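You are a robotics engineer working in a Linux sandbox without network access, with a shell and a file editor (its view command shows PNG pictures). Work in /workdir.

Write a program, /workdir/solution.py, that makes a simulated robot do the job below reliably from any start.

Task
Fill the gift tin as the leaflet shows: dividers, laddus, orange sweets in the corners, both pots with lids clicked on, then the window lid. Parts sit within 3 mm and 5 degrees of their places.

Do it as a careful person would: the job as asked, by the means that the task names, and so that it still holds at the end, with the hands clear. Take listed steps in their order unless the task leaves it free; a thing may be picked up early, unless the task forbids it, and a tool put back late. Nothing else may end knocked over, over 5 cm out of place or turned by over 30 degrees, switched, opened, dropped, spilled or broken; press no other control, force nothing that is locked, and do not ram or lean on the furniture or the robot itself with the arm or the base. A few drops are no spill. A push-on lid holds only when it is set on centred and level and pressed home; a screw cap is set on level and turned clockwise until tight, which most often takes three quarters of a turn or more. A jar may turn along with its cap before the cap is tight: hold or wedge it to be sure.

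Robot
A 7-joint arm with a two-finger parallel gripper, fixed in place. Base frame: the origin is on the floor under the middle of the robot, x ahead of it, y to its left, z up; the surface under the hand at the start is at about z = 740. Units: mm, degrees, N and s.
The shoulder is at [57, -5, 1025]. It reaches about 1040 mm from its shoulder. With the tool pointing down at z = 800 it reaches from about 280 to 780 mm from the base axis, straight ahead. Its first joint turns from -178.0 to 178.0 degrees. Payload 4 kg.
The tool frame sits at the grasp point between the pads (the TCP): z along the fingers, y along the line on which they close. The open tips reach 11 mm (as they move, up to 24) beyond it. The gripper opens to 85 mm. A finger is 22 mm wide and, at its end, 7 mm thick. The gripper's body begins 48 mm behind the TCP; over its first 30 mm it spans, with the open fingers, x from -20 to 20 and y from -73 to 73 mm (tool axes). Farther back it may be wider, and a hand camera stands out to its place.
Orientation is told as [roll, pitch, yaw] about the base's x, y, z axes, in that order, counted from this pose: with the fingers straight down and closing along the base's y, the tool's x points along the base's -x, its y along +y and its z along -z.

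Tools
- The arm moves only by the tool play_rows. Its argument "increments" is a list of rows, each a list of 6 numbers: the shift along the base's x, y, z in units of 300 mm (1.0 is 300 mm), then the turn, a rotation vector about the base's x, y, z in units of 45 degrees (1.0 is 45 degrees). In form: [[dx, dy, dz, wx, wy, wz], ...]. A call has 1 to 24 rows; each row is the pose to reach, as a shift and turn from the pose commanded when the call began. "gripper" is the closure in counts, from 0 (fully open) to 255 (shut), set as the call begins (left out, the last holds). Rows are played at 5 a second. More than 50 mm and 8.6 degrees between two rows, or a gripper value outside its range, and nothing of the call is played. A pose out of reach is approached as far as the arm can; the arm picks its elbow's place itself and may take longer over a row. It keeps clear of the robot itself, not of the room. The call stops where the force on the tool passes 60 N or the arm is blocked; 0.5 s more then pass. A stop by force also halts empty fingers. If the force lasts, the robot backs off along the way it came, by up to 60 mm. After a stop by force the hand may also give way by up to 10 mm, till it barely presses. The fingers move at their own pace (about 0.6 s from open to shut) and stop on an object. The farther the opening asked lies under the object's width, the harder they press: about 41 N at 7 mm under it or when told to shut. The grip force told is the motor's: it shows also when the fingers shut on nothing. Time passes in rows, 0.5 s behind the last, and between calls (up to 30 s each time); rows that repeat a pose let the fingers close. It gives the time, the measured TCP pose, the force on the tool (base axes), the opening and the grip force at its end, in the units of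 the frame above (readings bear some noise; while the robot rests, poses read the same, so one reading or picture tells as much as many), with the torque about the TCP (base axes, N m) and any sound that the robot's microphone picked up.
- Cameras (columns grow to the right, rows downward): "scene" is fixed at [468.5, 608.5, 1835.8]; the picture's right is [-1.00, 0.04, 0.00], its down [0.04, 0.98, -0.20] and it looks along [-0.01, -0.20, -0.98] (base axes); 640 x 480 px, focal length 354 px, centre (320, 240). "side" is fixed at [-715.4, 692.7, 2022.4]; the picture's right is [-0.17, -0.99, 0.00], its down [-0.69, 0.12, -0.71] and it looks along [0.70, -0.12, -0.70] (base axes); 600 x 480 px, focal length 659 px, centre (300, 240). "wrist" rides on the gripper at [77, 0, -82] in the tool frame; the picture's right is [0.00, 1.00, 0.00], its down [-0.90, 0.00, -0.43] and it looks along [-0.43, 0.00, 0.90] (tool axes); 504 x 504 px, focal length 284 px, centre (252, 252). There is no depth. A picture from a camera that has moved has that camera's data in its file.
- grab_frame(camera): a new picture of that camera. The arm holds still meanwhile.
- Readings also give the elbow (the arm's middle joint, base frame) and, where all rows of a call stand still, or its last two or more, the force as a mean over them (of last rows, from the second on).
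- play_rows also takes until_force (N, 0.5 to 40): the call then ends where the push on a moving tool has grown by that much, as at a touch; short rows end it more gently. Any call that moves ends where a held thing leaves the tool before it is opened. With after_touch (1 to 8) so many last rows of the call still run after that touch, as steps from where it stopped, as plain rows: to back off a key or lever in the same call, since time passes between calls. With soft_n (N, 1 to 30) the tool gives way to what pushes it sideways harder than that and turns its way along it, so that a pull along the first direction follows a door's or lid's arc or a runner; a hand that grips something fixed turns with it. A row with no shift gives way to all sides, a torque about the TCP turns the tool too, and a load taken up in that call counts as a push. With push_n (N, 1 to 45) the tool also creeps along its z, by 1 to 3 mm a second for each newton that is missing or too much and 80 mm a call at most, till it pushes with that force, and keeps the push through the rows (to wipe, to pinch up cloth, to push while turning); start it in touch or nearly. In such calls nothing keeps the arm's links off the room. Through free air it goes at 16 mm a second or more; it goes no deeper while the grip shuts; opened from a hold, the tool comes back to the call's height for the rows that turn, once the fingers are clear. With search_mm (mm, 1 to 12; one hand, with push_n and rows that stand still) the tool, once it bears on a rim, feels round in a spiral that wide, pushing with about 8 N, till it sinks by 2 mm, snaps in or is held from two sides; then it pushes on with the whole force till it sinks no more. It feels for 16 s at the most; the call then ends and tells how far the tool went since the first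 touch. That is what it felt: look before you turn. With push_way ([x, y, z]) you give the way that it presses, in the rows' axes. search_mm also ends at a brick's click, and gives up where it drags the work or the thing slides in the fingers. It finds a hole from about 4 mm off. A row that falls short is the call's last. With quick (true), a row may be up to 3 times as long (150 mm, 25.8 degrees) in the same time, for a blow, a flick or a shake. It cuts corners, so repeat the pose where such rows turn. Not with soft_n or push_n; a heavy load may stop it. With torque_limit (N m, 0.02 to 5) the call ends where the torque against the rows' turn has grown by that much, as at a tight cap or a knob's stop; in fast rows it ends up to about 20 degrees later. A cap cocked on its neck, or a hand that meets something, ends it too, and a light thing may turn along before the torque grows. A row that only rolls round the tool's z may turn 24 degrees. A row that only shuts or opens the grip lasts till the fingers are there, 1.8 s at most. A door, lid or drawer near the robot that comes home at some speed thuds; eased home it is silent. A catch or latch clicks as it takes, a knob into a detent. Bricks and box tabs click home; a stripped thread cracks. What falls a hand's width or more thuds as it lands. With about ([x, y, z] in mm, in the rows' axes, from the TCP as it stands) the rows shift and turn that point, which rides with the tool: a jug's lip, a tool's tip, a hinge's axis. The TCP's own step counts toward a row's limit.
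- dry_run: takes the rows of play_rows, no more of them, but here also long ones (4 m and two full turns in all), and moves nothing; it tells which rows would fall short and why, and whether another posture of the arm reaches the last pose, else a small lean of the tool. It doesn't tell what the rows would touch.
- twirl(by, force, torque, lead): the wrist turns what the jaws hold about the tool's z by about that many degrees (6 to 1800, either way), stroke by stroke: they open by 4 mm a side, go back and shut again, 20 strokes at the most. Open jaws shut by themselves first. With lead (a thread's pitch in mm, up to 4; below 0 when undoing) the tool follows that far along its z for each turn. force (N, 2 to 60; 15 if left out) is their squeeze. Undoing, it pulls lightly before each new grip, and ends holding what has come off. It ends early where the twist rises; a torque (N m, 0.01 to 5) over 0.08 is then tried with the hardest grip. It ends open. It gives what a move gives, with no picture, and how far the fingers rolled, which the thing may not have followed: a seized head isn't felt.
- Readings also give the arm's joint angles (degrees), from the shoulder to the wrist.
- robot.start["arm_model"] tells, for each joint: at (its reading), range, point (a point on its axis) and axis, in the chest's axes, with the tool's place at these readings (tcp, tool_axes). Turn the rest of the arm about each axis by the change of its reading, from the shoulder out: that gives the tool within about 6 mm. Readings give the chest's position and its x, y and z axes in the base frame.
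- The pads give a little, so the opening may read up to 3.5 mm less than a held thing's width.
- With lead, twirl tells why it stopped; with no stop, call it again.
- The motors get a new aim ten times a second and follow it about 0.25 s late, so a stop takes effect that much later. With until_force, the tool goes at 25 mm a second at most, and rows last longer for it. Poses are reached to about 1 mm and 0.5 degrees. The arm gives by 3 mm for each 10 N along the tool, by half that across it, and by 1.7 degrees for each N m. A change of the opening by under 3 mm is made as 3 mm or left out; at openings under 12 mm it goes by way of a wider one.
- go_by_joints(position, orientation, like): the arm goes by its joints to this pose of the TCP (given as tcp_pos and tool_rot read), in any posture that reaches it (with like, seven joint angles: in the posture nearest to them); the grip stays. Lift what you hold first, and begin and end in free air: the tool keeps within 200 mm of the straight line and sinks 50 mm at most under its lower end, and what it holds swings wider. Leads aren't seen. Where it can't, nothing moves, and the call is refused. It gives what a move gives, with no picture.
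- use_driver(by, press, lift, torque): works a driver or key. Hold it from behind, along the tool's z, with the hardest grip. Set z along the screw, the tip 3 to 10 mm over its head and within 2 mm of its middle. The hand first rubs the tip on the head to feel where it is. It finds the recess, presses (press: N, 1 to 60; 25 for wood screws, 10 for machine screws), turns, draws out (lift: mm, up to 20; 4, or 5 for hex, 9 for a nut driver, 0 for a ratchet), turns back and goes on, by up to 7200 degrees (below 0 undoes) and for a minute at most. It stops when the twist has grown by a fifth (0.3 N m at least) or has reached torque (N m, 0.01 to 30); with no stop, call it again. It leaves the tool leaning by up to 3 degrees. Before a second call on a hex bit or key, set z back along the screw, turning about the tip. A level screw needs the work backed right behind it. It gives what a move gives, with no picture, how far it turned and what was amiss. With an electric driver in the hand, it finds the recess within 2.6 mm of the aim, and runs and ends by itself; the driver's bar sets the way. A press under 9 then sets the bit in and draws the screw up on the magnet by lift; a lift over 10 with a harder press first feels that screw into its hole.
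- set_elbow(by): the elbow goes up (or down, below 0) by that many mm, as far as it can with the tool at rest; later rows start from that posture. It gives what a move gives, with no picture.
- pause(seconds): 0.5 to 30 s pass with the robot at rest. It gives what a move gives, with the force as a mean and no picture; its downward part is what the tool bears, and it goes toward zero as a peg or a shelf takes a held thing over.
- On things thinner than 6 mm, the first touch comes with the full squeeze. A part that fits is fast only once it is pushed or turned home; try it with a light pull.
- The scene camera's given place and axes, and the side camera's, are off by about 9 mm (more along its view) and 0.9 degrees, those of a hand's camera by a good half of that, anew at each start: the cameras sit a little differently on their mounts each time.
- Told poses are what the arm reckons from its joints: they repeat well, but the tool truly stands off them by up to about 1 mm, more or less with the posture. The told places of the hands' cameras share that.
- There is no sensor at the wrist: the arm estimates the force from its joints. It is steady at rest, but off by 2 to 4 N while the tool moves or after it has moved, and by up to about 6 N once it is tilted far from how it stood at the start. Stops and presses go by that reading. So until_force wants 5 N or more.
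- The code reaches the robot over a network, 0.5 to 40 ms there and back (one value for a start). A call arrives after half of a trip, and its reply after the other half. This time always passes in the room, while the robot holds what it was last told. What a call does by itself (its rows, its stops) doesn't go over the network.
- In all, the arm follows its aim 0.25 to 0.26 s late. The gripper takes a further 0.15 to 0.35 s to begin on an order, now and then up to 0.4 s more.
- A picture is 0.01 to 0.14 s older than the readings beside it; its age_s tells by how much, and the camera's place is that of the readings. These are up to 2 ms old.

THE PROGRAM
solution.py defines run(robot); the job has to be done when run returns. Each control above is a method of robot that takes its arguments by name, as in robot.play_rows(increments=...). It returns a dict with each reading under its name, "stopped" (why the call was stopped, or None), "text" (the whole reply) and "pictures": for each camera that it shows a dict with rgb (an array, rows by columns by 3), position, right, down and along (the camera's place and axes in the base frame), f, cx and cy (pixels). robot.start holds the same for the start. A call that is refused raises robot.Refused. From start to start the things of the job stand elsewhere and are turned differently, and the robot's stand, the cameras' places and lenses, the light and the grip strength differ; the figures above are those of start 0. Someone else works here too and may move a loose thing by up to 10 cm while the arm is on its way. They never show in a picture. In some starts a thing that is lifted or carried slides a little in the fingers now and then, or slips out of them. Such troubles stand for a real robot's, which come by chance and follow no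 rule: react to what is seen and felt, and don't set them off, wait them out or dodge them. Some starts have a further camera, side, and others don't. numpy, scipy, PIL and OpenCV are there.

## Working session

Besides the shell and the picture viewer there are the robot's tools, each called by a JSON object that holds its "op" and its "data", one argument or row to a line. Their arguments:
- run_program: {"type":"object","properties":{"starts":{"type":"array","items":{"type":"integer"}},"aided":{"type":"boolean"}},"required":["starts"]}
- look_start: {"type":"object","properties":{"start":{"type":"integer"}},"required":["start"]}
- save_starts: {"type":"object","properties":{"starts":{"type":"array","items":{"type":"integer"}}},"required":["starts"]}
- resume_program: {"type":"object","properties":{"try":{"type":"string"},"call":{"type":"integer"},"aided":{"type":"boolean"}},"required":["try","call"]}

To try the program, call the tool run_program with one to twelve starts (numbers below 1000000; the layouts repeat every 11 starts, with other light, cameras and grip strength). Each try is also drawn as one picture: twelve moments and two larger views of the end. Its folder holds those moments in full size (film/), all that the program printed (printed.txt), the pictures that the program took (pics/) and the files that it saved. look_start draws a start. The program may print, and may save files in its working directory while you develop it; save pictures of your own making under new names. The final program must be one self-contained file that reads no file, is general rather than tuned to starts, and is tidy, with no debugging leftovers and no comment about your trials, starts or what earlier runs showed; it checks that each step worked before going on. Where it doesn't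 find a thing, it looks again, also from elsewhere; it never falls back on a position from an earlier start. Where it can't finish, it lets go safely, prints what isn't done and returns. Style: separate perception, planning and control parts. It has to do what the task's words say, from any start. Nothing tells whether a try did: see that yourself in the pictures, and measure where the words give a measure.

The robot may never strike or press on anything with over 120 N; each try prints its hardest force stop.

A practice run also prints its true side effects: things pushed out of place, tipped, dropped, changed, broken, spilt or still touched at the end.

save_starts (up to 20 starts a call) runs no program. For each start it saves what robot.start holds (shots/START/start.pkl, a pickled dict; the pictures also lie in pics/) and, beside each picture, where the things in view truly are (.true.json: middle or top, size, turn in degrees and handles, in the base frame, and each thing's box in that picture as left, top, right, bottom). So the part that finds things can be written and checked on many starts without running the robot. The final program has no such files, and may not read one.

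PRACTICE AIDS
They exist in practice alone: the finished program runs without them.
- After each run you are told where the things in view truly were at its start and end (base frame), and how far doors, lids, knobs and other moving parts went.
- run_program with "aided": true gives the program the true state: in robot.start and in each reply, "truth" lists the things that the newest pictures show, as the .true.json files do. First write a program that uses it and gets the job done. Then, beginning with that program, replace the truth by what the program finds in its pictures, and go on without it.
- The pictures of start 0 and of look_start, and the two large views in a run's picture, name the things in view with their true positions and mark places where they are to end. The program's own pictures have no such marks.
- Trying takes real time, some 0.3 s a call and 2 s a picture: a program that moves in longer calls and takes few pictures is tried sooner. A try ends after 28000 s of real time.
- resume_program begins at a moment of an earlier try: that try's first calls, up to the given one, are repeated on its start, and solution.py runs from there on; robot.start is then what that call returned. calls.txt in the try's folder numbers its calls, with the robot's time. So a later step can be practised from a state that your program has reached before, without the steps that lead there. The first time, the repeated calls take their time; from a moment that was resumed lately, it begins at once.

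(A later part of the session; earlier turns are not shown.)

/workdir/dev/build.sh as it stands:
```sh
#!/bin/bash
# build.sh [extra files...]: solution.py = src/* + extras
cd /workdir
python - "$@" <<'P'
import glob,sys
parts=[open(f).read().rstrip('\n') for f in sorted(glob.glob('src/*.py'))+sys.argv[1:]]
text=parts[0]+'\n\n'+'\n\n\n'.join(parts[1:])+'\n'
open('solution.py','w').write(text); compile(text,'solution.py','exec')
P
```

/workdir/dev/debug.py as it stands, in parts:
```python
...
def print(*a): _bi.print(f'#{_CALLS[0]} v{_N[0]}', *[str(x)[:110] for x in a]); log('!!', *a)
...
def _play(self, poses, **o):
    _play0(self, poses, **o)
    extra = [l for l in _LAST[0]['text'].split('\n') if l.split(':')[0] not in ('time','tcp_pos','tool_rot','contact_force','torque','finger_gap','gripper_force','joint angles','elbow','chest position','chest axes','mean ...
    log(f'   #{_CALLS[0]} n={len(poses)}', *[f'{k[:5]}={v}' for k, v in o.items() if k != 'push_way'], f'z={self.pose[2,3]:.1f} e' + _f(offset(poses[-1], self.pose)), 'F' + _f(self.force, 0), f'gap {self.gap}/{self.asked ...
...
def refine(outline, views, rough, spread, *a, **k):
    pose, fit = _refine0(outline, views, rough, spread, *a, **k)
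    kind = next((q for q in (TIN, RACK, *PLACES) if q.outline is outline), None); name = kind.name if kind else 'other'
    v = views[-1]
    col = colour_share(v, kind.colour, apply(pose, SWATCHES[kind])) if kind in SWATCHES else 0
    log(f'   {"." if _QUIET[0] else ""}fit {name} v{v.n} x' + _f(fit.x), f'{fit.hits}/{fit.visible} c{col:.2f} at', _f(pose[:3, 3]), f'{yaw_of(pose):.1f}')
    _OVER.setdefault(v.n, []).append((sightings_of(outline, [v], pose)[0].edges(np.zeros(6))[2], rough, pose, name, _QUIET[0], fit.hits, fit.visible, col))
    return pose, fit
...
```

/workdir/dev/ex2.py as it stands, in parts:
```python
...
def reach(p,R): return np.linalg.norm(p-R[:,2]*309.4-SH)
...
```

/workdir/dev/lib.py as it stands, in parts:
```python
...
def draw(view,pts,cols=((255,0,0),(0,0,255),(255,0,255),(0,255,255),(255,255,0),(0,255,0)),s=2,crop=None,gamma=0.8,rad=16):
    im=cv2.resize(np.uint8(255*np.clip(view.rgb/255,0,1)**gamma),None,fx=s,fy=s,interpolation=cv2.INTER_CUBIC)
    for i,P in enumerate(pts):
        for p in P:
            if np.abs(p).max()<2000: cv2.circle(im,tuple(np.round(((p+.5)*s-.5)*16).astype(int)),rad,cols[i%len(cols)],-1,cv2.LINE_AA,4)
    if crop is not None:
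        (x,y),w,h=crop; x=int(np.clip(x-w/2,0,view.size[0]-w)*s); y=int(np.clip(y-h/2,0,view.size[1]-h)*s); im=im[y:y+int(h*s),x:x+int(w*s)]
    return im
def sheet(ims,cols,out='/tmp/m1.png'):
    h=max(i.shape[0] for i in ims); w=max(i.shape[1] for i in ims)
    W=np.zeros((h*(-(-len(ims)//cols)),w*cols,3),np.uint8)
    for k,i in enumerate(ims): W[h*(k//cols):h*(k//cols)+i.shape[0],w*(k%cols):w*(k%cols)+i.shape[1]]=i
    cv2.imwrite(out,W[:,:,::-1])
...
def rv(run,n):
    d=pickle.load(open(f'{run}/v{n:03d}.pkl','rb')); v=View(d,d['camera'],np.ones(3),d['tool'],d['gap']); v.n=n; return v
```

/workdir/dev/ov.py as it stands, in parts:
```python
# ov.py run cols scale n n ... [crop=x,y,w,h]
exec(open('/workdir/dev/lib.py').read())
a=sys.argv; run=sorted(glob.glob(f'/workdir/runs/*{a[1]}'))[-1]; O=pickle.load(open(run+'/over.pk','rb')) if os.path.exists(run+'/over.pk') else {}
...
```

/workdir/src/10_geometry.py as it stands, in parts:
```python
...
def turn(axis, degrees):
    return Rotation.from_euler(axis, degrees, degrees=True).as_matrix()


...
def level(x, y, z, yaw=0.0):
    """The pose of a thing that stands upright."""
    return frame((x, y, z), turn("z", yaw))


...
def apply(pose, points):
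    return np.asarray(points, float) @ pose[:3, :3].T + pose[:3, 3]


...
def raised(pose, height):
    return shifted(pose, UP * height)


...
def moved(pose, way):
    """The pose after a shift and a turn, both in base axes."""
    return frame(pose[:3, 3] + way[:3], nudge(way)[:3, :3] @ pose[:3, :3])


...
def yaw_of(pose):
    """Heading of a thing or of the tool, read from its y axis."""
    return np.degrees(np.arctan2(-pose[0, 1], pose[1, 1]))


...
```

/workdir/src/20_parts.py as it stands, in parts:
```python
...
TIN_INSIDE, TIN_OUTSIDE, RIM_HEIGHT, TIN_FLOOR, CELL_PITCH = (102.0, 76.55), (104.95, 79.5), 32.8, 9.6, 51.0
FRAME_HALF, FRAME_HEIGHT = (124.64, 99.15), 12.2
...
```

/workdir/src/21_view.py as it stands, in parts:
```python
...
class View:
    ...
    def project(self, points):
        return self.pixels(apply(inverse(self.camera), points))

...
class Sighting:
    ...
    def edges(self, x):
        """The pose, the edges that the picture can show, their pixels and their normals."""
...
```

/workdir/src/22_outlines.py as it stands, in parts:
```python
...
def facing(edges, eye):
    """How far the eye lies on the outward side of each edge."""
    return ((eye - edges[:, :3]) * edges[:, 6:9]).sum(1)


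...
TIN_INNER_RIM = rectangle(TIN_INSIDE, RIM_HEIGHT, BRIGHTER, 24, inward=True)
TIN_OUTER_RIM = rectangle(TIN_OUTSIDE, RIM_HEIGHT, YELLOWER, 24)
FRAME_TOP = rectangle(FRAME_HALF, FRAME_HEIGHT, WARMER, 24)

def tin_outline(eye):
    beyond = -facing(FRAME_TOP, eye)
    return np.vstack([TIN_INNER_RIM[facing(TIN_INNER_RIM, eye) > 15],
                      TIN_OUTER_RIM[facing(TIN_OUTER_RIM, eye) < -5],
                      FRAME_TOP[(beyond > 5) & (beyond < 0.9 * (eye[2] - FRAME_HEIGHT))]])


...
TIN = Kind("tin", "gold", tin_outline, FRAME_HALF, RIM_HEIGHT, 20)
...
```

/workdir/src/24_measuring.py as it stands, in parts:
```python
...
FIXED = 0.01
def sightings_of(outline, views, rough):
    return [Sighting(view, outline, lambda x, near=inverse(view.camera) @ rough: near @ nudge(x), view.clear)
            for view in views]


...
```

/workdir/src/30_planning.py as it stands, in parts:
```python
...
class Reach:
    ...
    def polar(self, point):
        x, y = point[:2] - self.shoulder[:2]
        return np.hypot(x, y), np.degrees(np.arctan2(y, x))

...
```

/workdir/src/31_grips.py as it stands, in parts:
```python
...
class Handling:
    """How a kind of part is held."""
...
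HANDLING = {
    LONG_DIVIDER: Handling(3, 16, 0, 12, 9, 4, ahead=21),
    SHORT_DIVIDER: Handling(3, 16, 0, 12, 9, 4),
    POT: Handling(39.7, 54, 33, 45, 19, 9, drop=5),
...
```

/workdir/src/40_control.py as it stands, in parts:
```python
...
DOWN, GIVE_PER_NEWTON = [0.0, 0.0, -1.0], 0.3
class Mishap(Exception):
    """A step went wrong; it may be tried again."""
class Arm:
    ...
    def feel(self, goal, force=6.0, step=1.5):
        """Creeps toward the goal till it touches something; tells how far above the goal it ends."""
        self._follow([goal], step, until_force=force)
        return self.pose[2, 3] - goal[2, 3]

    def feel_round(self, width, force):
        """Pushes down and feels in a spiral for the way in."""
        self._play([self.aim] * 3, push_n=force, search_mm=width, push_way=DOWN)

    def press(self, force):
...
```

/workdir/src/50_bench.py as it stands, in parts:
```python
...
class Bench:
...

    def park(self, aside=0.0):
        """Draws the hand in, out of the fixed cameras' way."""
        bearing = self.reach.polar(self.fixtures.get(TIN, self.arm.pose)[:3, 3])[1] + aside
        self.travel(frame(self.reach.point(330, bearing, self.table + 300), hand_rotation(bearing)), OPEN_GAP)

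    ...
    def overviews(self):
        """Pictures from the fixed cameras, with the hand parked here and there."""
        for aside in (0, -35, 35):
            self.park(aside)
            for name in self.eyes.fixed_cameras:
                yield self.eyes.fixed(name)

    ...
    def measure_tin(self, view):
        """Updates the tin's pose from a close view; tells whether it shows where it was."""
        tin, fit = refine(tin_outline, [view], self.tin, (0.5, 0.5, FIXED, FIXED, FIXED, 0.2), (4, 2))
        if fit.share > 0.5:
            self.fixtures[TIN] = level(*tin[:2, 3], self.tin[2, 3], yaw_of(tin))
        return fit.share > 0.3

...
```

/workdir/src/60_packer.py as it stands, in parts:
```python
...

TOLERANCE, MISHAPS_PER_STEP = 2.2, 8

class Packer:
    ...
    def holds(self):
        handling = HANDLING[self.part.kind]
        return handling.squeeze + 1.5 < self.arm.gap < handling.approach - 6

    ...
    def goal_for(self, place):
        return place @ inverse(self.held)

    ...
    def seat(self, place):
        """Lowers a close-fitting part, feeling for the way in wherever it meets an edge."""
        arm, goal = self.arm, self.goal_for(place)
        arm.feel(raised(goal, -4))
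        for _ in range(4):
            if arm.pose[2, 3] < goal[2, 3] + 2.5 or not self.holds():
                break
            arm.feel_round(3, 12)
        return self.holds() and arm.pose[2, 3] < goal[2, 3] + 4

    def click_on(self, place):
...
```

View /tmp/m1.png

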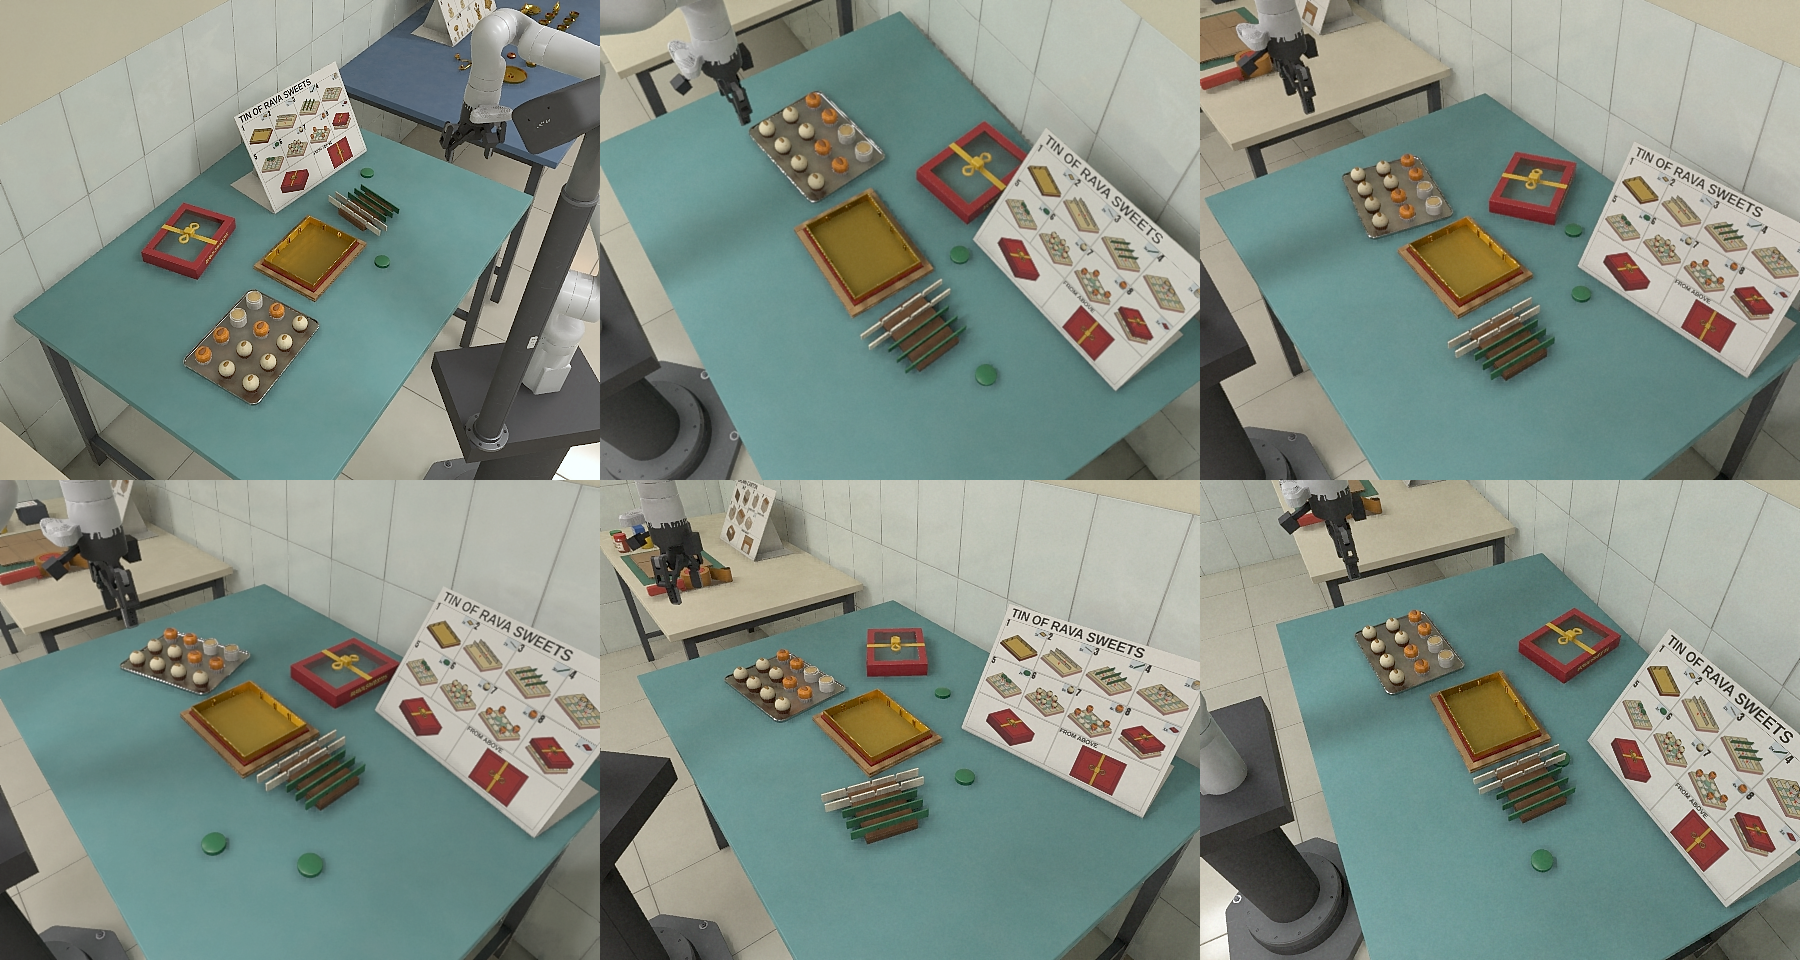

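```bash
cd /workdir; python - <<'P'
import re
def sub(f,a,b,n=1):
    t=open(f).read(); assert t.count(a)>=1,(f,a); open(f,'w').write(t.replace(a,b) if n==0 else t.replace(a,b,n))
sub('src/22_outlines.py','''def tin_outline(eye):
    beyond = -facing(FRAME_TOP, eye)
    return np.vstack([TIN_INNER_RIM[facing(TIN_INNER_RIM, eye) > 15],
                      TIN_OUTER_RIM[facing(TIN_OUTER_RIM, eye) < -5],
                      FRAME_TOP[(beyond > 5) & (beyond < 0.9 * (eye[2] - FRAME_HEIGHT))]])
''','''def rim_outline(eye):
    return np.vstack([TIN_INNER_RIM[facing(TIN_INNER_RIM, eye) > 15],
                      TIN_OUTER_RIM[facing(TIN_OUTER_RIM, eye) < 1]])


def tin_outline(eye):
    """The tin's rim and the wooden frame in which it stands with a little play."""
    beyond = -facing(FRAME_TOP, eye)
    return np.vstack([rim_outline(eye), FRAME_TOP[(beyond > 5) & (beyond < 0.9 * (eye[2] - FRAME_HEIGHT))]])
''')
sub('src/50_bench.py','''refine(tin_outline, [view], self.tin, (0.5, 0.5, FIXED, FIXED, FIXED, 0.2), (4, 2))''','''refine(rim_outline, [view], self.tin, (1, 1, FIXED, FIXED, FIXED, 0.4), (6, 3, 2))''')
sub('src/50_bench.py','''    def park(self, aside=0.0):
        """Draws the hand in, out of the fixed cameras' way."""
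        bearing = self.reach.polar(self.fixtures.get(TIN, self.arm.pose)[:3, 3])[1] + aside
''','''    def park(self, bearing=0.0):
        """Draws the hand in, out of the fixed cameras' way."""
''')
sub('src/50_bench.py','''        for aside in (0, -35, 35):
            self.park(aside)''','''        for bearing in (0, -40, 35):
            self.park(bearing)''')
sub('src/31_grips.py','ahead=21','ahead=16')
sub('src/31_grips.py','SHORT_DIVIDER: Handling(3, 16, 0, 12, 9, 4),','SHORT_DIVIDER: Handling(3, 16, 0, 12, 9, 4, ahead=-5),')
sub('dev/debug.py',"name = kind.name if kind else 'other'","name = kind.name if kind else 'rim'")
P
cat > dev/sub.py <<'P'
def sub(f,a,b,n=1):
    import glob
    f=glob.glob(f'/workdir/src/{f}*')[0] if f[0].isdigit() else f
    t=open(f).read(); assert t.count(a)>=1,(f,a); assert n==0 or t.count(a)==n,(f,a,t.count(a)); open(f,'w').write(t.replace(a,b))
P
python - <<'P'
exec(open('/workdir/dev/lib.py').read())
run='runs/009_start3'
tin=level(636.3,-101.2,740.4,89.8); ims=[]
for n in (11,12,14,15,17,18,19):
    v=rv(run,n)
    for t0 in (tin,tin@level(1.5,-1.5,0,.5)):
        p,f=refine(rim_outline,[v],t0,(1,1,FIXED,FIXED,FIXED,.4),(6,3,2))
        print(n,p[:3,3],round(yaw_of(p),2),f.hits,f.visible,end=' | ')
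    print()
    if n in (12,17):
        ribs=np.array([(x+dx,y,TIN_FLOOR+18.4) for x in (-51,0,51) for dx in (-2,2) for y in (-73.5,73.5)]+[(x,y+dy,TIN_FLOOR+18.4) for y in (-25.5,25.5) for dy in (-2,2) for x in (-99,99)])
        ims.append(draw(v,[sightings_of(rim_outline,[v],p)[0].edges(np.zeros(6))[2],v.project(apply(p,ribs))],s=2))
sheet(ims,2)
P
```

```text
11 [ 635.97 -100.78  740.4 ] 89.77 88 96 | 11 [ 635.99 -100.77  740.4 ] 89.78 88 96 | 
12 [ 634.83 -101.49  740.4 ] 89.79 144 148 | 12 [ 634.83 -101.49  740.4 ] 89.8 144 148 | 
14 [ 635.01 -101.28  740.4 ] 89.75 81 88 | 14 [ 635.01 -101.28  740.4 ] 89.76 81 88 | 
15 [ 635.28 -101.26  740.4 ] 89.8 138 149 | 15 [ 635.28 -101.26  740.4 ] 89.81 138 149 | 
17 [ 635.28 -102.19  740.4 ] 89.77 93 109 | 17 [ 635.28 -102.18  740.4 ] 89.78 93 109 | 
18 [ 636.91 -100.71  740.4 ] 89.82 94 107 | 18 [ 636.91 -100.71  740.4 ] 89.83 94 107 | 
19 [ 637.03 -102.09  740.41] 89.81 86 106 | 19 [ 637.03 -102.06  740.41] 89.83 85 106 | 
```

View /tmp/m1.png

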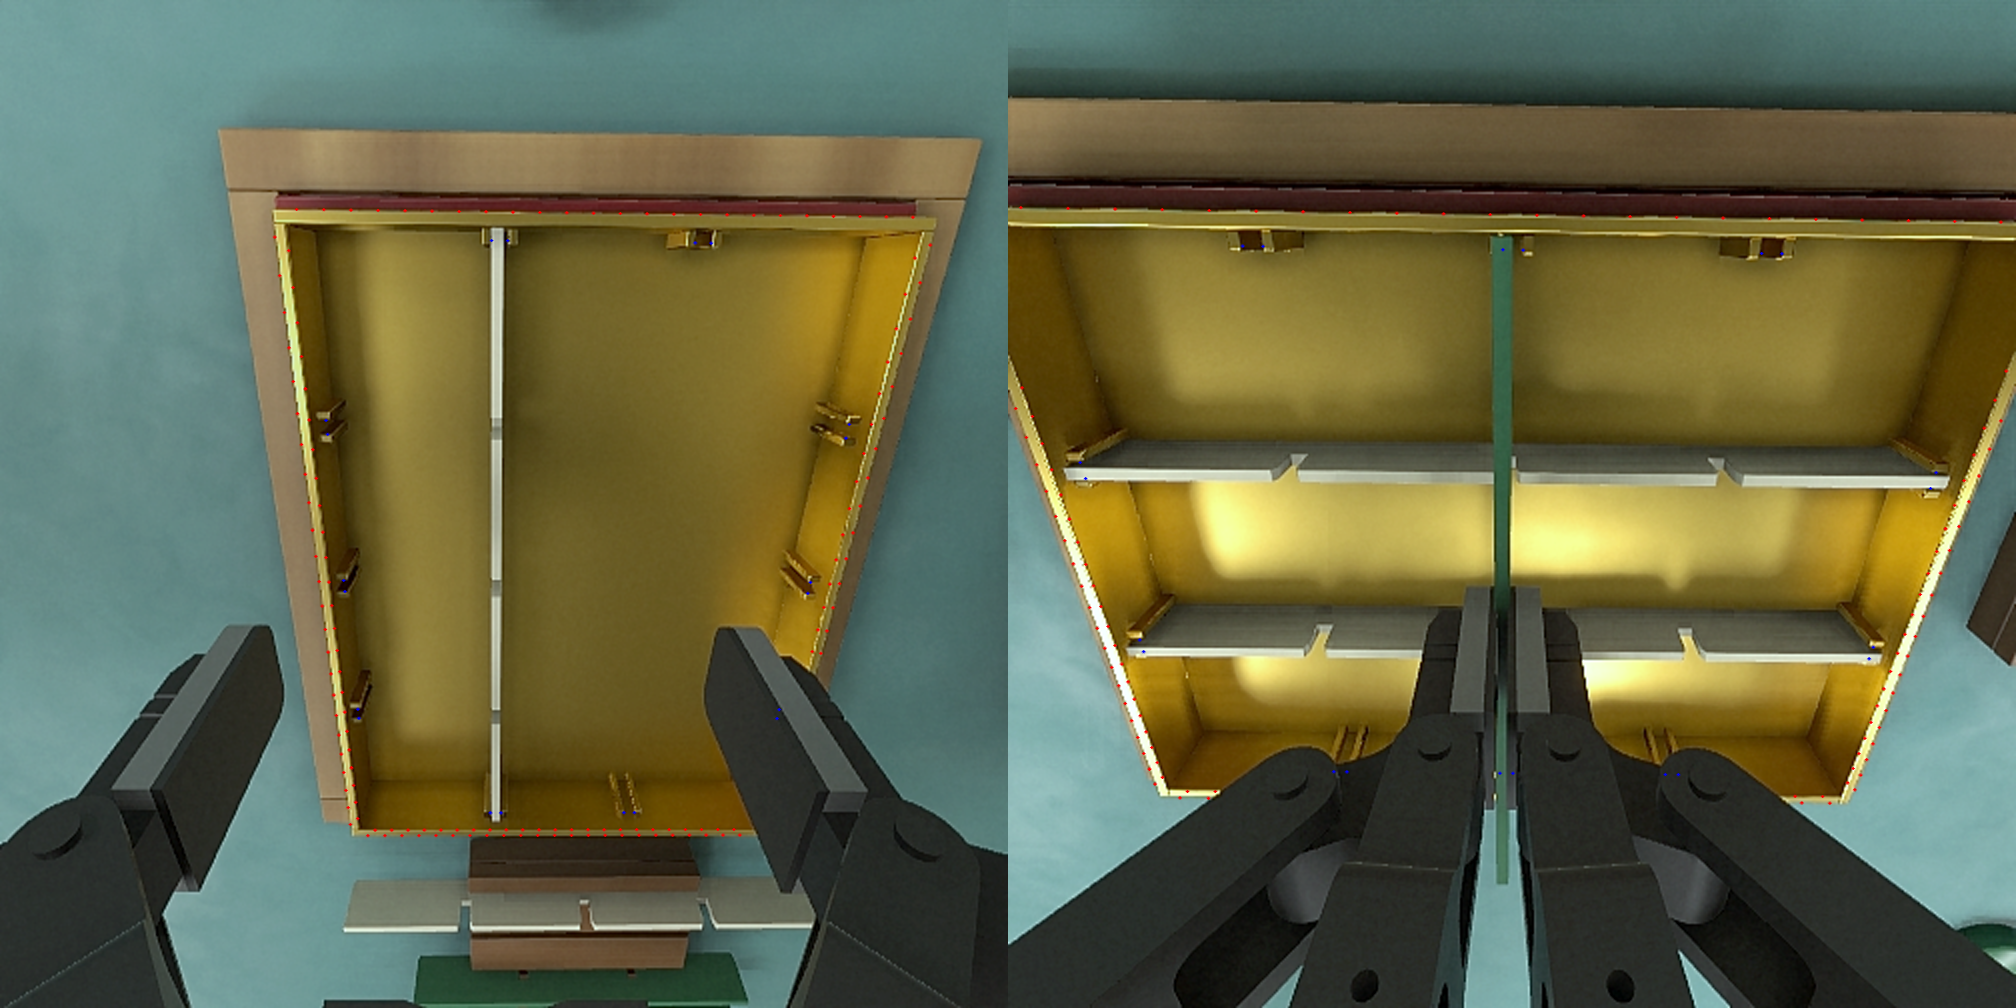

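```bash
cd /workdir; python - <<'P'
exec(open('dev/sub.py').read())
sub('40','''    def feel_round(self, width, force):
        """Pushes down and feels in a spiral for the way in."""
        self._play([self.aim] * 3, push_n=force, search_mm=width, push_way=DOWN)
''','''    def wiggle(self, goal, radius):
        """Sinks to the goal in two small circles, so that a part that bears on an edge slips past it."""
        above = self.aim[2, 3] - goal[2, 3]
        poses = [moved(goal, np.r_[turn("z", 45 * row)[:2, 0] * radius, above * max(1 - row / 8, 0),
                                   0, 0, 0.3 * radius * np.sin(row * np.pi / 8)]) for row in range(1, 17)]
        self._play(poses + [goal])
        if self.stopped:
            raise Mishap(self.stopped)
        self.aim = goal
''')
sub('60','''        arm, goal = self.arm, self.goal_for(place)
        arm.feel(raised(goal, -4))
        for _ in range(4):
            if arm.pose[2, 3] < goal[2, 3] + 2.5 or not self.holds():
                break
            arm.feel_round(3, 12)
        return self.holds() and arm.pose[2, 3] < goal[2, 3] + 4
''','''        arm, goal = self.arm, self.goal_for(place)
        height, stalls = arm.feel(raised(goal, ENTRY_HEIGHT), 6, 2.5) + ENTRY_HEIGHT, 0
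        while height > 6 and stalls < 10 and self.holds():
            arm.wiggle(raised(goal, height - 3), min(1 + 0.4 * stalls, 3))
            stalls = stalls + 1 if arm.pose[2, 3] - goal[2, 3] > height - 1 else 0
            height = arm.pose[2, 3] - goal[2, 3]
        return height <= 6 and self.holds() and arm.feel(raised(goal, -4)) < 8
''')
sub('60','TOLERANCE, MISHAPS_PER_STEP = 2.2, 8','TOLERANCE, ENTRY_HEIGHT, MISHAPS_PER_STEP = 2.2, 25.0, 8')
P
dev/build.sh dev/debug.py
```

```text
(no output)
```

{"op": "run_program", "data": {
  "starts": [3,4]
}}

```text
start 3: the program ran to its end; ended at 1051 s after 642 calls; force stops 0; side effects: none; picture: runs/010_start3/film.png
truly, at the start (base frame, mm): long divider middle [647.0, -261.0, 762.0], turned 1.0 degrees; long divider middle [647.0, -288.0, 762.0], turned 1.0 degrees; short divider middle [647.0, -315.0, 762.0], turned 1.0 degrees; short divider middle [648.0, -342.0, 762.0], turned 1.0 degrees; short divider middle [648.0, -369.0, 762.0], turned 1.0 degrees; rava laddu middle [557.0, 286.0, 762.0], turned -67.0 degrees; rava laddu middle [583.0, 224.0, 762.0], turned -67.0 degrees; rava laddu middle [609.0, 162.0, 762.0], turned -67.0 degrees; rava laddu middle [636.0, 101.0, 762.0], turned -67.0 degrees; rava laddu middle [619.0, 312.0, 762.0], turned -67.0 degrees; rava laddu middle [646.0, 251.0, 762.0], turned -67.0 degrees; kesari sweet middle [672.0, 189.0, 762.0], turned -67.0 degrees; kesari sweet middle [698.0, 127.0, 762.0], turned -67.0 degrees; kesari sweet middle [682.0, 339.0, 762.0], turned -67.0 degrees; kesari sweet middle [708.0, 277.0, 762.0], turned -67.0 degrees; nut powder pot middle [734.0, 216.0, 760.0], turned -67.0 degrees
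truly, at the end (base frame, mm): long divider middle [660.0, -101.0, 760.0], turned 90.0 degrees; long divider middle [609.0, -101.0, 760.0], turned 90.0 degrees; short divider middle [636.0, -152.0, 760.0], turned 0.0 degrees; short divider middle [634.0, -50.0, 760.0], turned 0.0 degrees; short divider middle [635.0, -101.0, 760.0], turned 0.0 degrees; rava laddu middle [685.0, -127.0, 768.0], turned -90.0 degrees; rava laddu middle [635.0, -177.0, 768.0], turned -91.0 degrees; rava laddu middle [634.0, -24.0, 768.0], turned -87.0 degrees; rava laddu middle [583.0, -127.0, 768.0], turned -90.0 degrees; rava laddu middle [584.0, -75.0, 768.0], turned -90.0 degrees; rava laddu middle [686.0, -75.0, 768.0], turned -90.0 degrees; kesari sweet middle [657.0, 173.0, 762.0], turned -69.0 degrees; kesari sweet middle [498.0, -39.0, 758.0], turned 106.0 degrees; kesari sweet middle [576.0, -28.0, 768.0], turned -78.0 degrees; kesari sweet middle [492.0, -103.0, 759.0], turned 146.0 degrees; nut powder pot middle [635.0, -126.0, 766.0], turned -89.0 degrees
#60 v13 Long divider: stopped in row 4: the held thing left the tool; the commanded pose is now the measured one.
#343 v54 Laddu: the fingers didn't get it.
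#382 v61 Orange sweet: a orange sweet sits 2.6 mm off its place.
#391 v62 Orange sweet: stopped in row 2: the held thing left the tool; the commanded pose is now the measured one.
#413 v65 Orange sweet: a orange sweet doesn't show in its place.
#433 v68 Orange sweet: a orange sweet doesn't show in its place.
#469 v73 Orange sweet: it won't go into its place.
#510 v78 Orange sweet: it won't go into its place.
#551 v83 Orange sweet: it won't go into its place.
#595 v89 Orange sweet: it won't go into its place.
#636 v94 Orange sweet: it won't go into its place.
#640 v94 Giving up: it won't go into its place. Not done: orange sweet, window lid

start 4: the program ran to its end; ended at 1795 s after 1214 calls; force stops 0; side effects: none; picture: runs/010_start4/film.png
truly, at the start (base frame, mm): long divider middle [559.0, 402.0, 762.0], turned 45.0 degrees; long divider middle [578.0, 383.0, 762.0], turned 45.0 degrees; short divider middle [597.0, 364.0, 762.0], turned 45.0 degrees; short divider middle [617.0, 345.0, 762.0], turned 45.0 degrees; short divider middle [636.0, 326.0, 762.0], turned 45.0 degrees; rava laddu middle [45.0, 689.0, 762.0], turned -43.0 degrees; rava laddu middle [95.0, 644.0, 762.0], turned -43.0 degrees; rava laddu middle [144.0, 598.0, 762.0], turned -43.0 degrees; rava laddu middle [193.0, 553.0, 762.0], turned -43.0 degrees; rava laddu middle [91.0, 739.0, 762.0], turned -43.0 degrees; rava laddu middle [141.0, 694.0, 762.0], turned -43.0 degrees; kesari sweet middle [190.0, 648.0, 762.0], turned -43.0 degrees; kesari sweet middle [239.0, 603.0, 762.0], turned -43.0 degrees; kesari sweet middle [137.0, 789.0, 762.0], turned -43.0 degrees; kesari sweet middle [187.0, 744.0, 762.0], turned -43.0 degrees; nut powder pot middle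 [236.0, 699.0, 760.0], turned -43.0 degrees
truly, at the end (base frame, mm): long divider middle [467.0, 539.0, 760.0], turned 135.0 degrees; long divider middle [431.0, 503.0, 760.0], turned 135.0 degrees; short divider middle [485.0, 486.0, 760.0], turned 45.0 degrees; short divider middle [413.0, 557.0, 760.0], turned 45.0 degrees; short divider middle [448.0, 521.0, 760.0], turned 45.0 degrees; rava laddu middle [431.0, 468.0, 768.0], turned -45.0 degrees; rava laddu middle [502.0, 539.0, 768.0], turned -43.0 degrees; rava laddu middle [395.0, 575.0, 768.0], turned -43.0 degrees; rava laddu middle [502.0, 468.0, 768.0], turned -43.0 degrees; rava laddu middle [395.0, 504.0, 768.0], turned -46.0 degrees; rava laddu middle [467.0, 574.0, 768.0], turned -45.0 degrees; kesari sweet middle [431.0, 610.0, 768.0], turned -45.0 degrees; kesari sweet middle [466.0, 430.0, 768.0], turned -45.0 degrees; kesari sweet middle [277.0, 662.0, 761.0], turned -76.0 degrees; kesari sweet middle [358.0, 539.0, 768.0], turned -46.0 degrees; nut powder pot middle [430.0, 539.0, 766.0], turned -44.0 degrees
#349 v54 Orange sweet: stopped in row 4: the held thing left the tool; the commanded pose is now the measured one.
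#500 v99 Orange sweet: no orange sweet was found.
#593 v133 Orange sweet: no orange sweet was found.
#686 v167 Orange sweet: no orange sweet was found.
#779 v201 Orange sweet: no orange sweet was found.
#934 v259 Orange sweet: no orange sweet was found.
#1027 v293 Orange sweet: no orange sweet was found.
#1120 v327 Orange sweet: no orange sweet was found.
#1213 v361 Orange sweet: no orange sweet was found.
#1213 v361 Giving up: no orange sweet was found. Not done: orange sweet, window lid
```

```bash
cd /workdir; grep -v '\.fit' runs/010_start3/log.txt | sed 's/ q\[[^]]*\]//' | cut -c1-170 | awk '/===== long divider 0/{p=1} p' | sed -n 1,125p
```

```text
===== long divider 0 t=65
  plan 1.2 at [647.9 -289.7 752.4] lean 0 twist 26 spin 0 side 0 stretch 673
   #29 n=9 z=845.7 e[-0.5 0.0 0.1 -0.2 -0.4 -0.1] F[0 0 1] gap 85.2/85 g0 
   picture 10 wrist call#31 by f transfer approach
   fit long divider v10 x[-0.2 0.4 0.0 0.0 0.0 0.0] 86/88 c0.61 at [647.7 -289.2 752.4] 0.6
  plan 1.2 at [647.7 -289.2 752.4] lean 0 twist 26 spin 0 side -0 stretch 673
   #32 n=1 z=830.2 e[0.1 0.0 -0.4 -0.2 0.1 -0.1] F[2 -2 0] gap 16.1/16 g0 
   #33 n=15 until=7 z=785.8 e[-0.1 -0.3 0.2 -0.2 0.1 -0.2] F[2 0 1] gap 16.1/16 g0 
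   #34 n=3 z=785.8 e[0.0 -0.1 0.2 -0.1 0.1 -0.1] F[2 -1 1] gap 2.8/0 g29 
   #35 n=4 z=835.9 e[0.0 0.2 0.0 0.0 0.1 0.0] F[2 -1 -1] gap 2.8/0 g29 
   #36 n=19 z=812.7 e[0.3 0.4 -0.7 0.1 0.3 0.0] F[1 -1 1] gap 2.8/0 g29 
   picture 11 wrist call#38 by f transfer set_in
   fit rim v11 x[0.7 0.3 0.0 0.0 0.0 0.1] 80/94 c0.00 at [636.0 -100.8 740.4] 89.9
   fit long divider v11 x[0.0 0.1 -0.1 0.0 0.0 -0.1] 50/50 c0.00 at [611.0 -101.0 779.6] 89.8
   #39 n=1 z=812.3 e[0.6 -0.2 0.8 0.1 0.3 -0.1] F[1 -1 1] gap 2.8/0 g28 
   #40 n=2 until=6 z=808.3 e[-0.2 0.1 -0.2 0.1 -0.2 -0.1] F[1 -1 0] gap 2.8/0 g29 
   #41 n=17 z=805.2 e[-0.4 0.1 -0.1 0.1 -0.2 0.3] F[1 0 -1] gap 2.8/0 g28 
   #42 n=17 z=802.4 e[-0.1 0.1 0.2 0.1 -0.2 0.3] F[2 0 -1] gap 2.8/0 g29 
   #43 n=17 z=799.4 e[0.1 -0.1 0.0 0.1 -0.2 0.2] F[2 0 -1] gap 2.8/0 g29 
   #44 n=17 z=796.3 e[-0.3 -0.3 -0.1 0.1 -0.2 0.2] F[2 0 -1] gap 2.8/0 g29 
   #45 n=17 z=793.0 e[-0.1 0.3 -0.3 0.1 -0.2 0.2] F[1 -1 0] gap 2.8/0 g29 
   #46 n=17 z=789.8 e[0.1 -0.2 -0.2 0.1 -0.2 0.2] F[1 -1 2] gap 2.8/0 g29 
   #47 n=17 z=786.7 e[0.3 -0.5 -0.1 0.1 -0.1 0.3] F[0 -2 1] gap 2.8/0 g29 
   #48 n=5 until=6.0 z=783.8 e[0.1 -0.7 4.3 0.0 -0.1 0.2] F[0 -2 2] gap 2.8/0 g29 stopped in row 5: touch
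  seat True [0.1 -0.7 0.3 0.0 -0.1 0.2]
   #49 n=3 z=783.8 e[0.1 -0.5 0.0 0.0 -0.1 0.1] F[1 -2 2] gap 12.1/12 g0 
   #50 n=4 z=826.6 e[0.1 0.0 0.0 0.0 0.0 0.1] F[1 -1 -2] gap 12.1/12 g0 
   #51 n=1 z=843.4 e[0.0 0.7 -0.4 0.0 -0.1 0.2] F[1 1 -2] gap 84.9/85 g0 
   picture 12 wrist call#53 by f transfer check
   fit rim v12 x[-0.5 -0.6 0.0 0.0 0.0 0.1] 145/150 c0.00 at [636.6 -101.3 740.4] 90.0
   fit long divider v12 x[-0.2 0.2 -0.1 0.0 0.0 0.2] 88/88 c0.00 at [610.9 -101.5 749.8] 90.2
===== long divider 1 t=118
  plan 1.2 at [647.6 -262.7 752.4] lean 0 twist 24 spin 0 side 0 stretch 662
   #54 n=15 z=845.0 e[-0.6 0.0 -0.6 0.2 -0.2 -0.2] F[0 2 -1] gap 84.9/85 g0 
   picture 13 wrist call#56 by f transfer approach
   fit long divider v13 x[-0.1 0.3 0.0 0.0 0.0 0.1] 86/88 c0.60 at [647.5 -262.4 752.4] 0.6
  plan 1.2 at [647.5 -262.4 752.4] lean 0 twist 24 spin 0 side -0 stretch 662
   #57 n=1 z=830.8 e[0.0 -0.3 0.2 -0.1 0.0 -0.1] F[0 -1 0] gap 16.4/16 g0 
   #58 n=16 until=7 z=785.0 e[0.2 -0.2 -0.6 -0.1 0.0 -0.1] F[1 1 2] gap 16.4/16 g0 
   #59 n=3 z=785.1 e[0.1 -0.1 -0.3 -0.1 0.0 -0.1] F[1 1 2] gap 2.8/0 g28 
   #60 n=4 z=835.3 e[0.0 0.2 0.2 0.0 0.0 0.0] F[-1 0 -1] gap 0.0/0 g24 stopped in row 4: the held thing left the tool
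!! Long divider: stopped in row 4: the held thing left the tool; the commanded pose is now the measured one.
  forget long divider [663.6 -262.1 740.4]
   #61 n=3 z=835.4 e[0.0 0.2 0.2 0.0 0.0 -0.1] F[-1 0 -1] gap 12.1/12 g0 
===== long divider 1 t=133
   #62 n=5 z=900.0 e[-0.8 -0.1 -0.1 0.1 0.0 -0.2] F[-1 2 -1] gap 85.2/85 g0 
   picture 14 wrist call#64 by find scan look
   fit rack v14 x[-2.0 1.0 0.0 0.0 0.0 0.4] 69/80 c0.00 at [647.6 -317.1 740.4] 0.4
  plan 1.2 at [647.3 -263.1 752.4] lean 0 twist 24 spin 0 side 0 stretch 662
   #65 n=5 z=845.8 e[-0.1 -0.2 0.2 0.2 0.1 0.0] F[0 -1 0] gap 85.2/85 g0 
   picture 15 wrist call#67 by f transfer approach
   fit long divider v15 x[-0.2 0.2 0.0 0.0 0.0 0.2] 86/88 c0.50 at [647.1 -262.8 752.4] 0.5
  plan 1.2 at [647.1 -262.8 752.4] lean 0 twist 24 spin 0 side -0 stretch 662
   #68 n=1 z=830.6 e[-0.4 0.2 0.0 -0.2 -0.2 0.3] F[1 -1 -3] gap 16.1/16 g0 
   #69 n=16 until=7 z=785.4 e[0.0 0.5 -0.2 -0.2 -0.1 0.3] F[0 1 2] gap 16.1/16 g0 
   #70 n=3 z=785.4 e[0.0 0.3 -0.1 -0.1 -0.1 -0.3] F[1 2 2] gap 2.8/0 g28 
   #71 n=4 z=835.5 e[-0.2 0.0 0.0 -0.1 0.0 -0.2] F[-1 0 -1] gap 2.8/0 g29 
   #72 n=19 z=812.8 e[0.1 0.0 -0.2 -0.3 0.2 0.1] F[0 1 1] gap 2.8/0 g29 
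   picture 16 wrist call#74 by f transfer set_in
   fit rim v16 x[-0.2 -0.1 0.0 0.0 0.0 0.0] 78/90 c0.00 at [636.7 -101.4 740.4] 90.1
   fit long divider v16 x[0.2 0.1 -0.3 0.0 0.0 -0.1] 50/50 c0.84 at [662.2 -101.3 779.9] 89.9
   #75 n=1 z=810.9 e[0.1 0.2 -0.5 -0.3 0.1 -0.1] F[1 1 1] gap 2.8/0 g28 
   #76 n=2 until=6 z=808.7 e[-0.1 -0.1 0.3 0.2 0.1 -0.1] F[0 2 0] gap 2.8/0 g29 
   #77 n=17 z=806.0 e[0.5 -0.2 0.3 0.2 0.1 0.0] F[1 1 -1] gap 2.8/0 g29 
   #78 n=17 z=803.2 e[0.3 0.3 0.2 0.1 -0.2 0.1] F[1 1 -1] gap 2.8/0 g29 
   #79 n=17 z=800.5 e[-0.5 -0.2 0.3 0.0 0.0 0.1] F[1 1 -1] gap 2.8/0 g29 
   #80 n=17 z=797.8 e[0.6 0.0 0.3 0.0 0.0 -0.1] F[0 1 0] gap 2.8/0 g29 
   #81 n=17 z=795.2 e[0.6 0.2 0.4 -0.1 0.2 0.1] F[1 1 1] gap 2.8/0 g29 
   #82 n=17 z=792.7 e[0.5 0.3 0.5 -0.1 0.0 0.0] F[0 1 0] gap 2.8/0 g29 
   #83 n=17 z=789.5 e[0.7 -0.5 -0.2 0.0 0.2 0.0] F[-1 1 0] gap 2.8/0 g29 
   #84 n=17 z=787.3 e[0.6 -0.1 0.8 -0.3 0.0 0.0] F[-1 2 3] gap 2.8/0 g29 
   #85 n=5 until=6.0 z=784.6 e[0.4 0.0 5.2 -0.4 0.0 -0.1] F[-1 0 1] gap 2.8/0 g28 stopped in row 5: touch
  seat True [0.4 0.0 1.2 -0.4 0.0 -0.1]
   #86 n=3 z=784.5 e[0.4 -0.1 -0.1 0.2 -0.1 -0.1] F[0 0 0] gap 12.1/12 g0 
   #87 n=4 z=827.3 e[0.1 -0.2 0.7 0.2 -0.1 -0.1] F[0 -1 -1] gap 12.1/12 g0 
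   #88 n=1 z=844.5 e[0.2 -0.1 -0.1 0.3 0.0 0.3] F[1 -1 1] gap 85.2/85 g0 
   picture 17 wrist call#90 by f transfer check
   fit rim v17 x[0.6 -0.5 0.0 0.0 0.0 -0.2] 139/150 c0.00 at [637.2 -100.9 740.4] 89.8
   fit long divider v17 x[-0.8 -0.6 0.1 0.0 0.0 0.1] 88/88 c0.96 at [663.3 -101.7 750.0] 89.9
===== short divider 0 t=192
  plan 0.4 at [648.0 -371.1 752.4] lean 0 twist 33 spin 180 side 0 stretch 695
   #91 n=15 z=845.3 e[-0.8 0.1 -0.3 0.1 0.1 0.1] F[0 1 -1] gap 85.2/85 g0 
   picture 18 wrist call#93 by f transfer approach
   fit short divider v18 x[0.7 0.3 0.0 0.0 0.0 0.1] 80/88 c1.00 at [648.7 -370.7 752.4] 0.5
  plan 0.4 at [648.7 -370.7 752.4] lean 0 twist 33 spin 180 side 0 stretch 695
   #94 n=1 z=830.7 e[0.2 0.0 0.1 0.0 0.1 0.0] F[0 0 -2] gap 16.1/16 g0 
   #95 n=16 until=7 z=785.1 e[-0.3 0.0 -0.5 0.0 0.1 0.1] F[1 1 -2] gap 16.1/16 g0 
   #96 n=3 z=786.0 e[0.4 0.0 0.6 0.0 0.1 0.1] F[1 2 0] gap 2.8/0 g28 
   #97 n=4 z=836.4 e[0.0 0.6 0.3 0.0 0.0 0.0] F[1 1 -1] gap 2.8/0 g29 
   #98 n=12 z=813.2 e[-0.1 -0.2 -0.4 0.0 -0.1 0.2] F[-1 0 2] gap 2.8/0 g29 
   picture 19 wrist call#100 by f transfer set_in
   fit rim v19 x[-0.6 0.2 0.0 0.0 0.0 -0.1] 89/109 c0.00 at [637.0 -101.4 740.4] 89.8
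   fit short divider v19 x[-0.4 0.0 -0.5 0.0 0.0 0.2] 46/50 c0.83 at [636.9 -101.1 779.5] 0.1
   #101 n=1 z=812.2 e[-0.1 0.2 0.1 0.0 -0.1 -0.2] F[0 0 2] gap 2.8/0 g29 
   #102 n=2 until=6 z=808.9 e[0.1 0.4 -0.2 0.0 -0.1 -0.2] F[1 0 2] gap 2.8/0 g29 
   #103 n=17 z=805.9 e[0.0 -0.3 0.0 0.0 0.0 0.0] F[0 0 -2] gap 2.8/0 g29 
   #104 n=17 z=802.7 e[0.1 0.2 -0.2 0.0 0.0 0.0] F[-1 1 -1] gap 2.8/0 g29 
   #105 n=17 z=801.4 e[0.1 -0.7 1.7 -0.1 0.1 0.1] F[0 1 3] gap 2.8/0 g28 
   #106 n=17 z=800.9 e[0.3 -0.5 2.5 -0.1 0.3 0.1] F[0 0 5] gap 2.8/0 g29 
   #107 n=17 z=797.6 e[0.3 -0.1 -0.3 0.1 0.1 0.1] F[1 2 -1] gap 2.8/0 g29 
   #108 n=17 z=795.0 e[0.4 -0.1 0.4 0.1 0.0 0.1] F[0 1 0] gap 2.8/0 g29 
   #109 n=17 z=791.9 e[0.2 -0.3 -0.1 0.1 -0.1 0.0] F[1 0 0] gap 2.8/0 g28 
   #110 n=17 z=789.1 e[0.2 -0.3 0.2 0.0 -0.1 -0.1] F[-1 0 0] gap 2.8/0 g29 
   #111 n=6 until=6.0 z=783.7 e[-0.1 -0.1 3.6 0.0 -0.4 -0.1] F[1 0 0] gap 2.8/0 g29 stopped in row 6: touch
  seat True [-0.1 -0.1 -0.4 0.0 -0.4 -0.1]
   #112 n=3 z=783.7 e[0.0 -0.1 0.0 0.0 0.2 -0.1] F[1 0 -1] gap 12.1/12 g0 
   #113 n=4 z=827.0 e[0.5 -0.1 0.4 0.0 0.1 0.0] F[1 0 -1] gap 12.1/12 g0 
   #114 n=1 z=843.0 e[-0.3 0.3 -0.7 0.1 0.1 0.0] F[1 1 -1] gap 85.2/85 g0 
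   picture 20 wrist call#116 by f transfer check
   fit rim v20 x[-0.9 0.1 0.0 0.0 0.0 0.0] 129/140 c0.00 at [637.0 -102.3 740.4] 89.8
   fit short divider v20 x[-0.3 -0.3 -0.8 0.0 0.0 0.0] 88/88 c0.96 at [637.3 -102.1 749.1] 179.7
===== short divider 1 t=249
  plan 0.5 at [647.8 -344.1 752.4] lean 0 twist 31 spin 180 side 0 stretch 680
   #117 n=7 z=845.9 e[-0.3 -0.4 0.3 0.0 0.1 -0.1] F[2 0 0] gap 85.2/85 g0 
   picture 21 wrist call#119 by f transfer approach
   fit short divider v21 x[0.5 0.2 0.0 0.0 0.0 0.1] 76/88 c1.00 at [648.3 -343.8 752.4] 0.5
  plan 0.5 at [648.3 -343.8 752.4] lean 0 twist 31 spin 180 side 0 stretch 681
   #120 n=1 z=829.9 e[0.5 0.3 -0.7 -0.1 0.1 0.0] F[1 2 -2] gap 16.1/16 g0 
   #121 n=15 until=7 z=785.0 e[0.5 0.1 -0.6 -0.1 0.2 0.0] F[1 -1 0] gap 16.1/16 g0 
   #122 n=3 z=785.7 e[0.2 -0.5 0.3 -0.2 0.1 0.0] F[2 -2 -1] gap 2.8/0 g29 
   #123 n=4 z=836.3 e[-0.1 0.1 0.5 0.0 0.0 0.0] F[0 1 -3] gap 2.8/0 g29 
   #124 n=13 z=813.1 e[-0.6 0.5 -0.2 0.3 -0.1 0.1] F[2 0 3] gap 2.8/0 g29 
   picture 22 wrist call#126 by f transfer set_in
   fit rim v22 x[0.3 0.3 0.0 0.0 0.0 0.0] 75/75 c0.00 at [636.7 -102.1 740.4] 89.8
   fit short divider v22 x[-0.2 0.1 -0.5 0.0 0.0 0.1] 50/50 c0.71 at [636.7 -50.9 779.6] 0.0
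```

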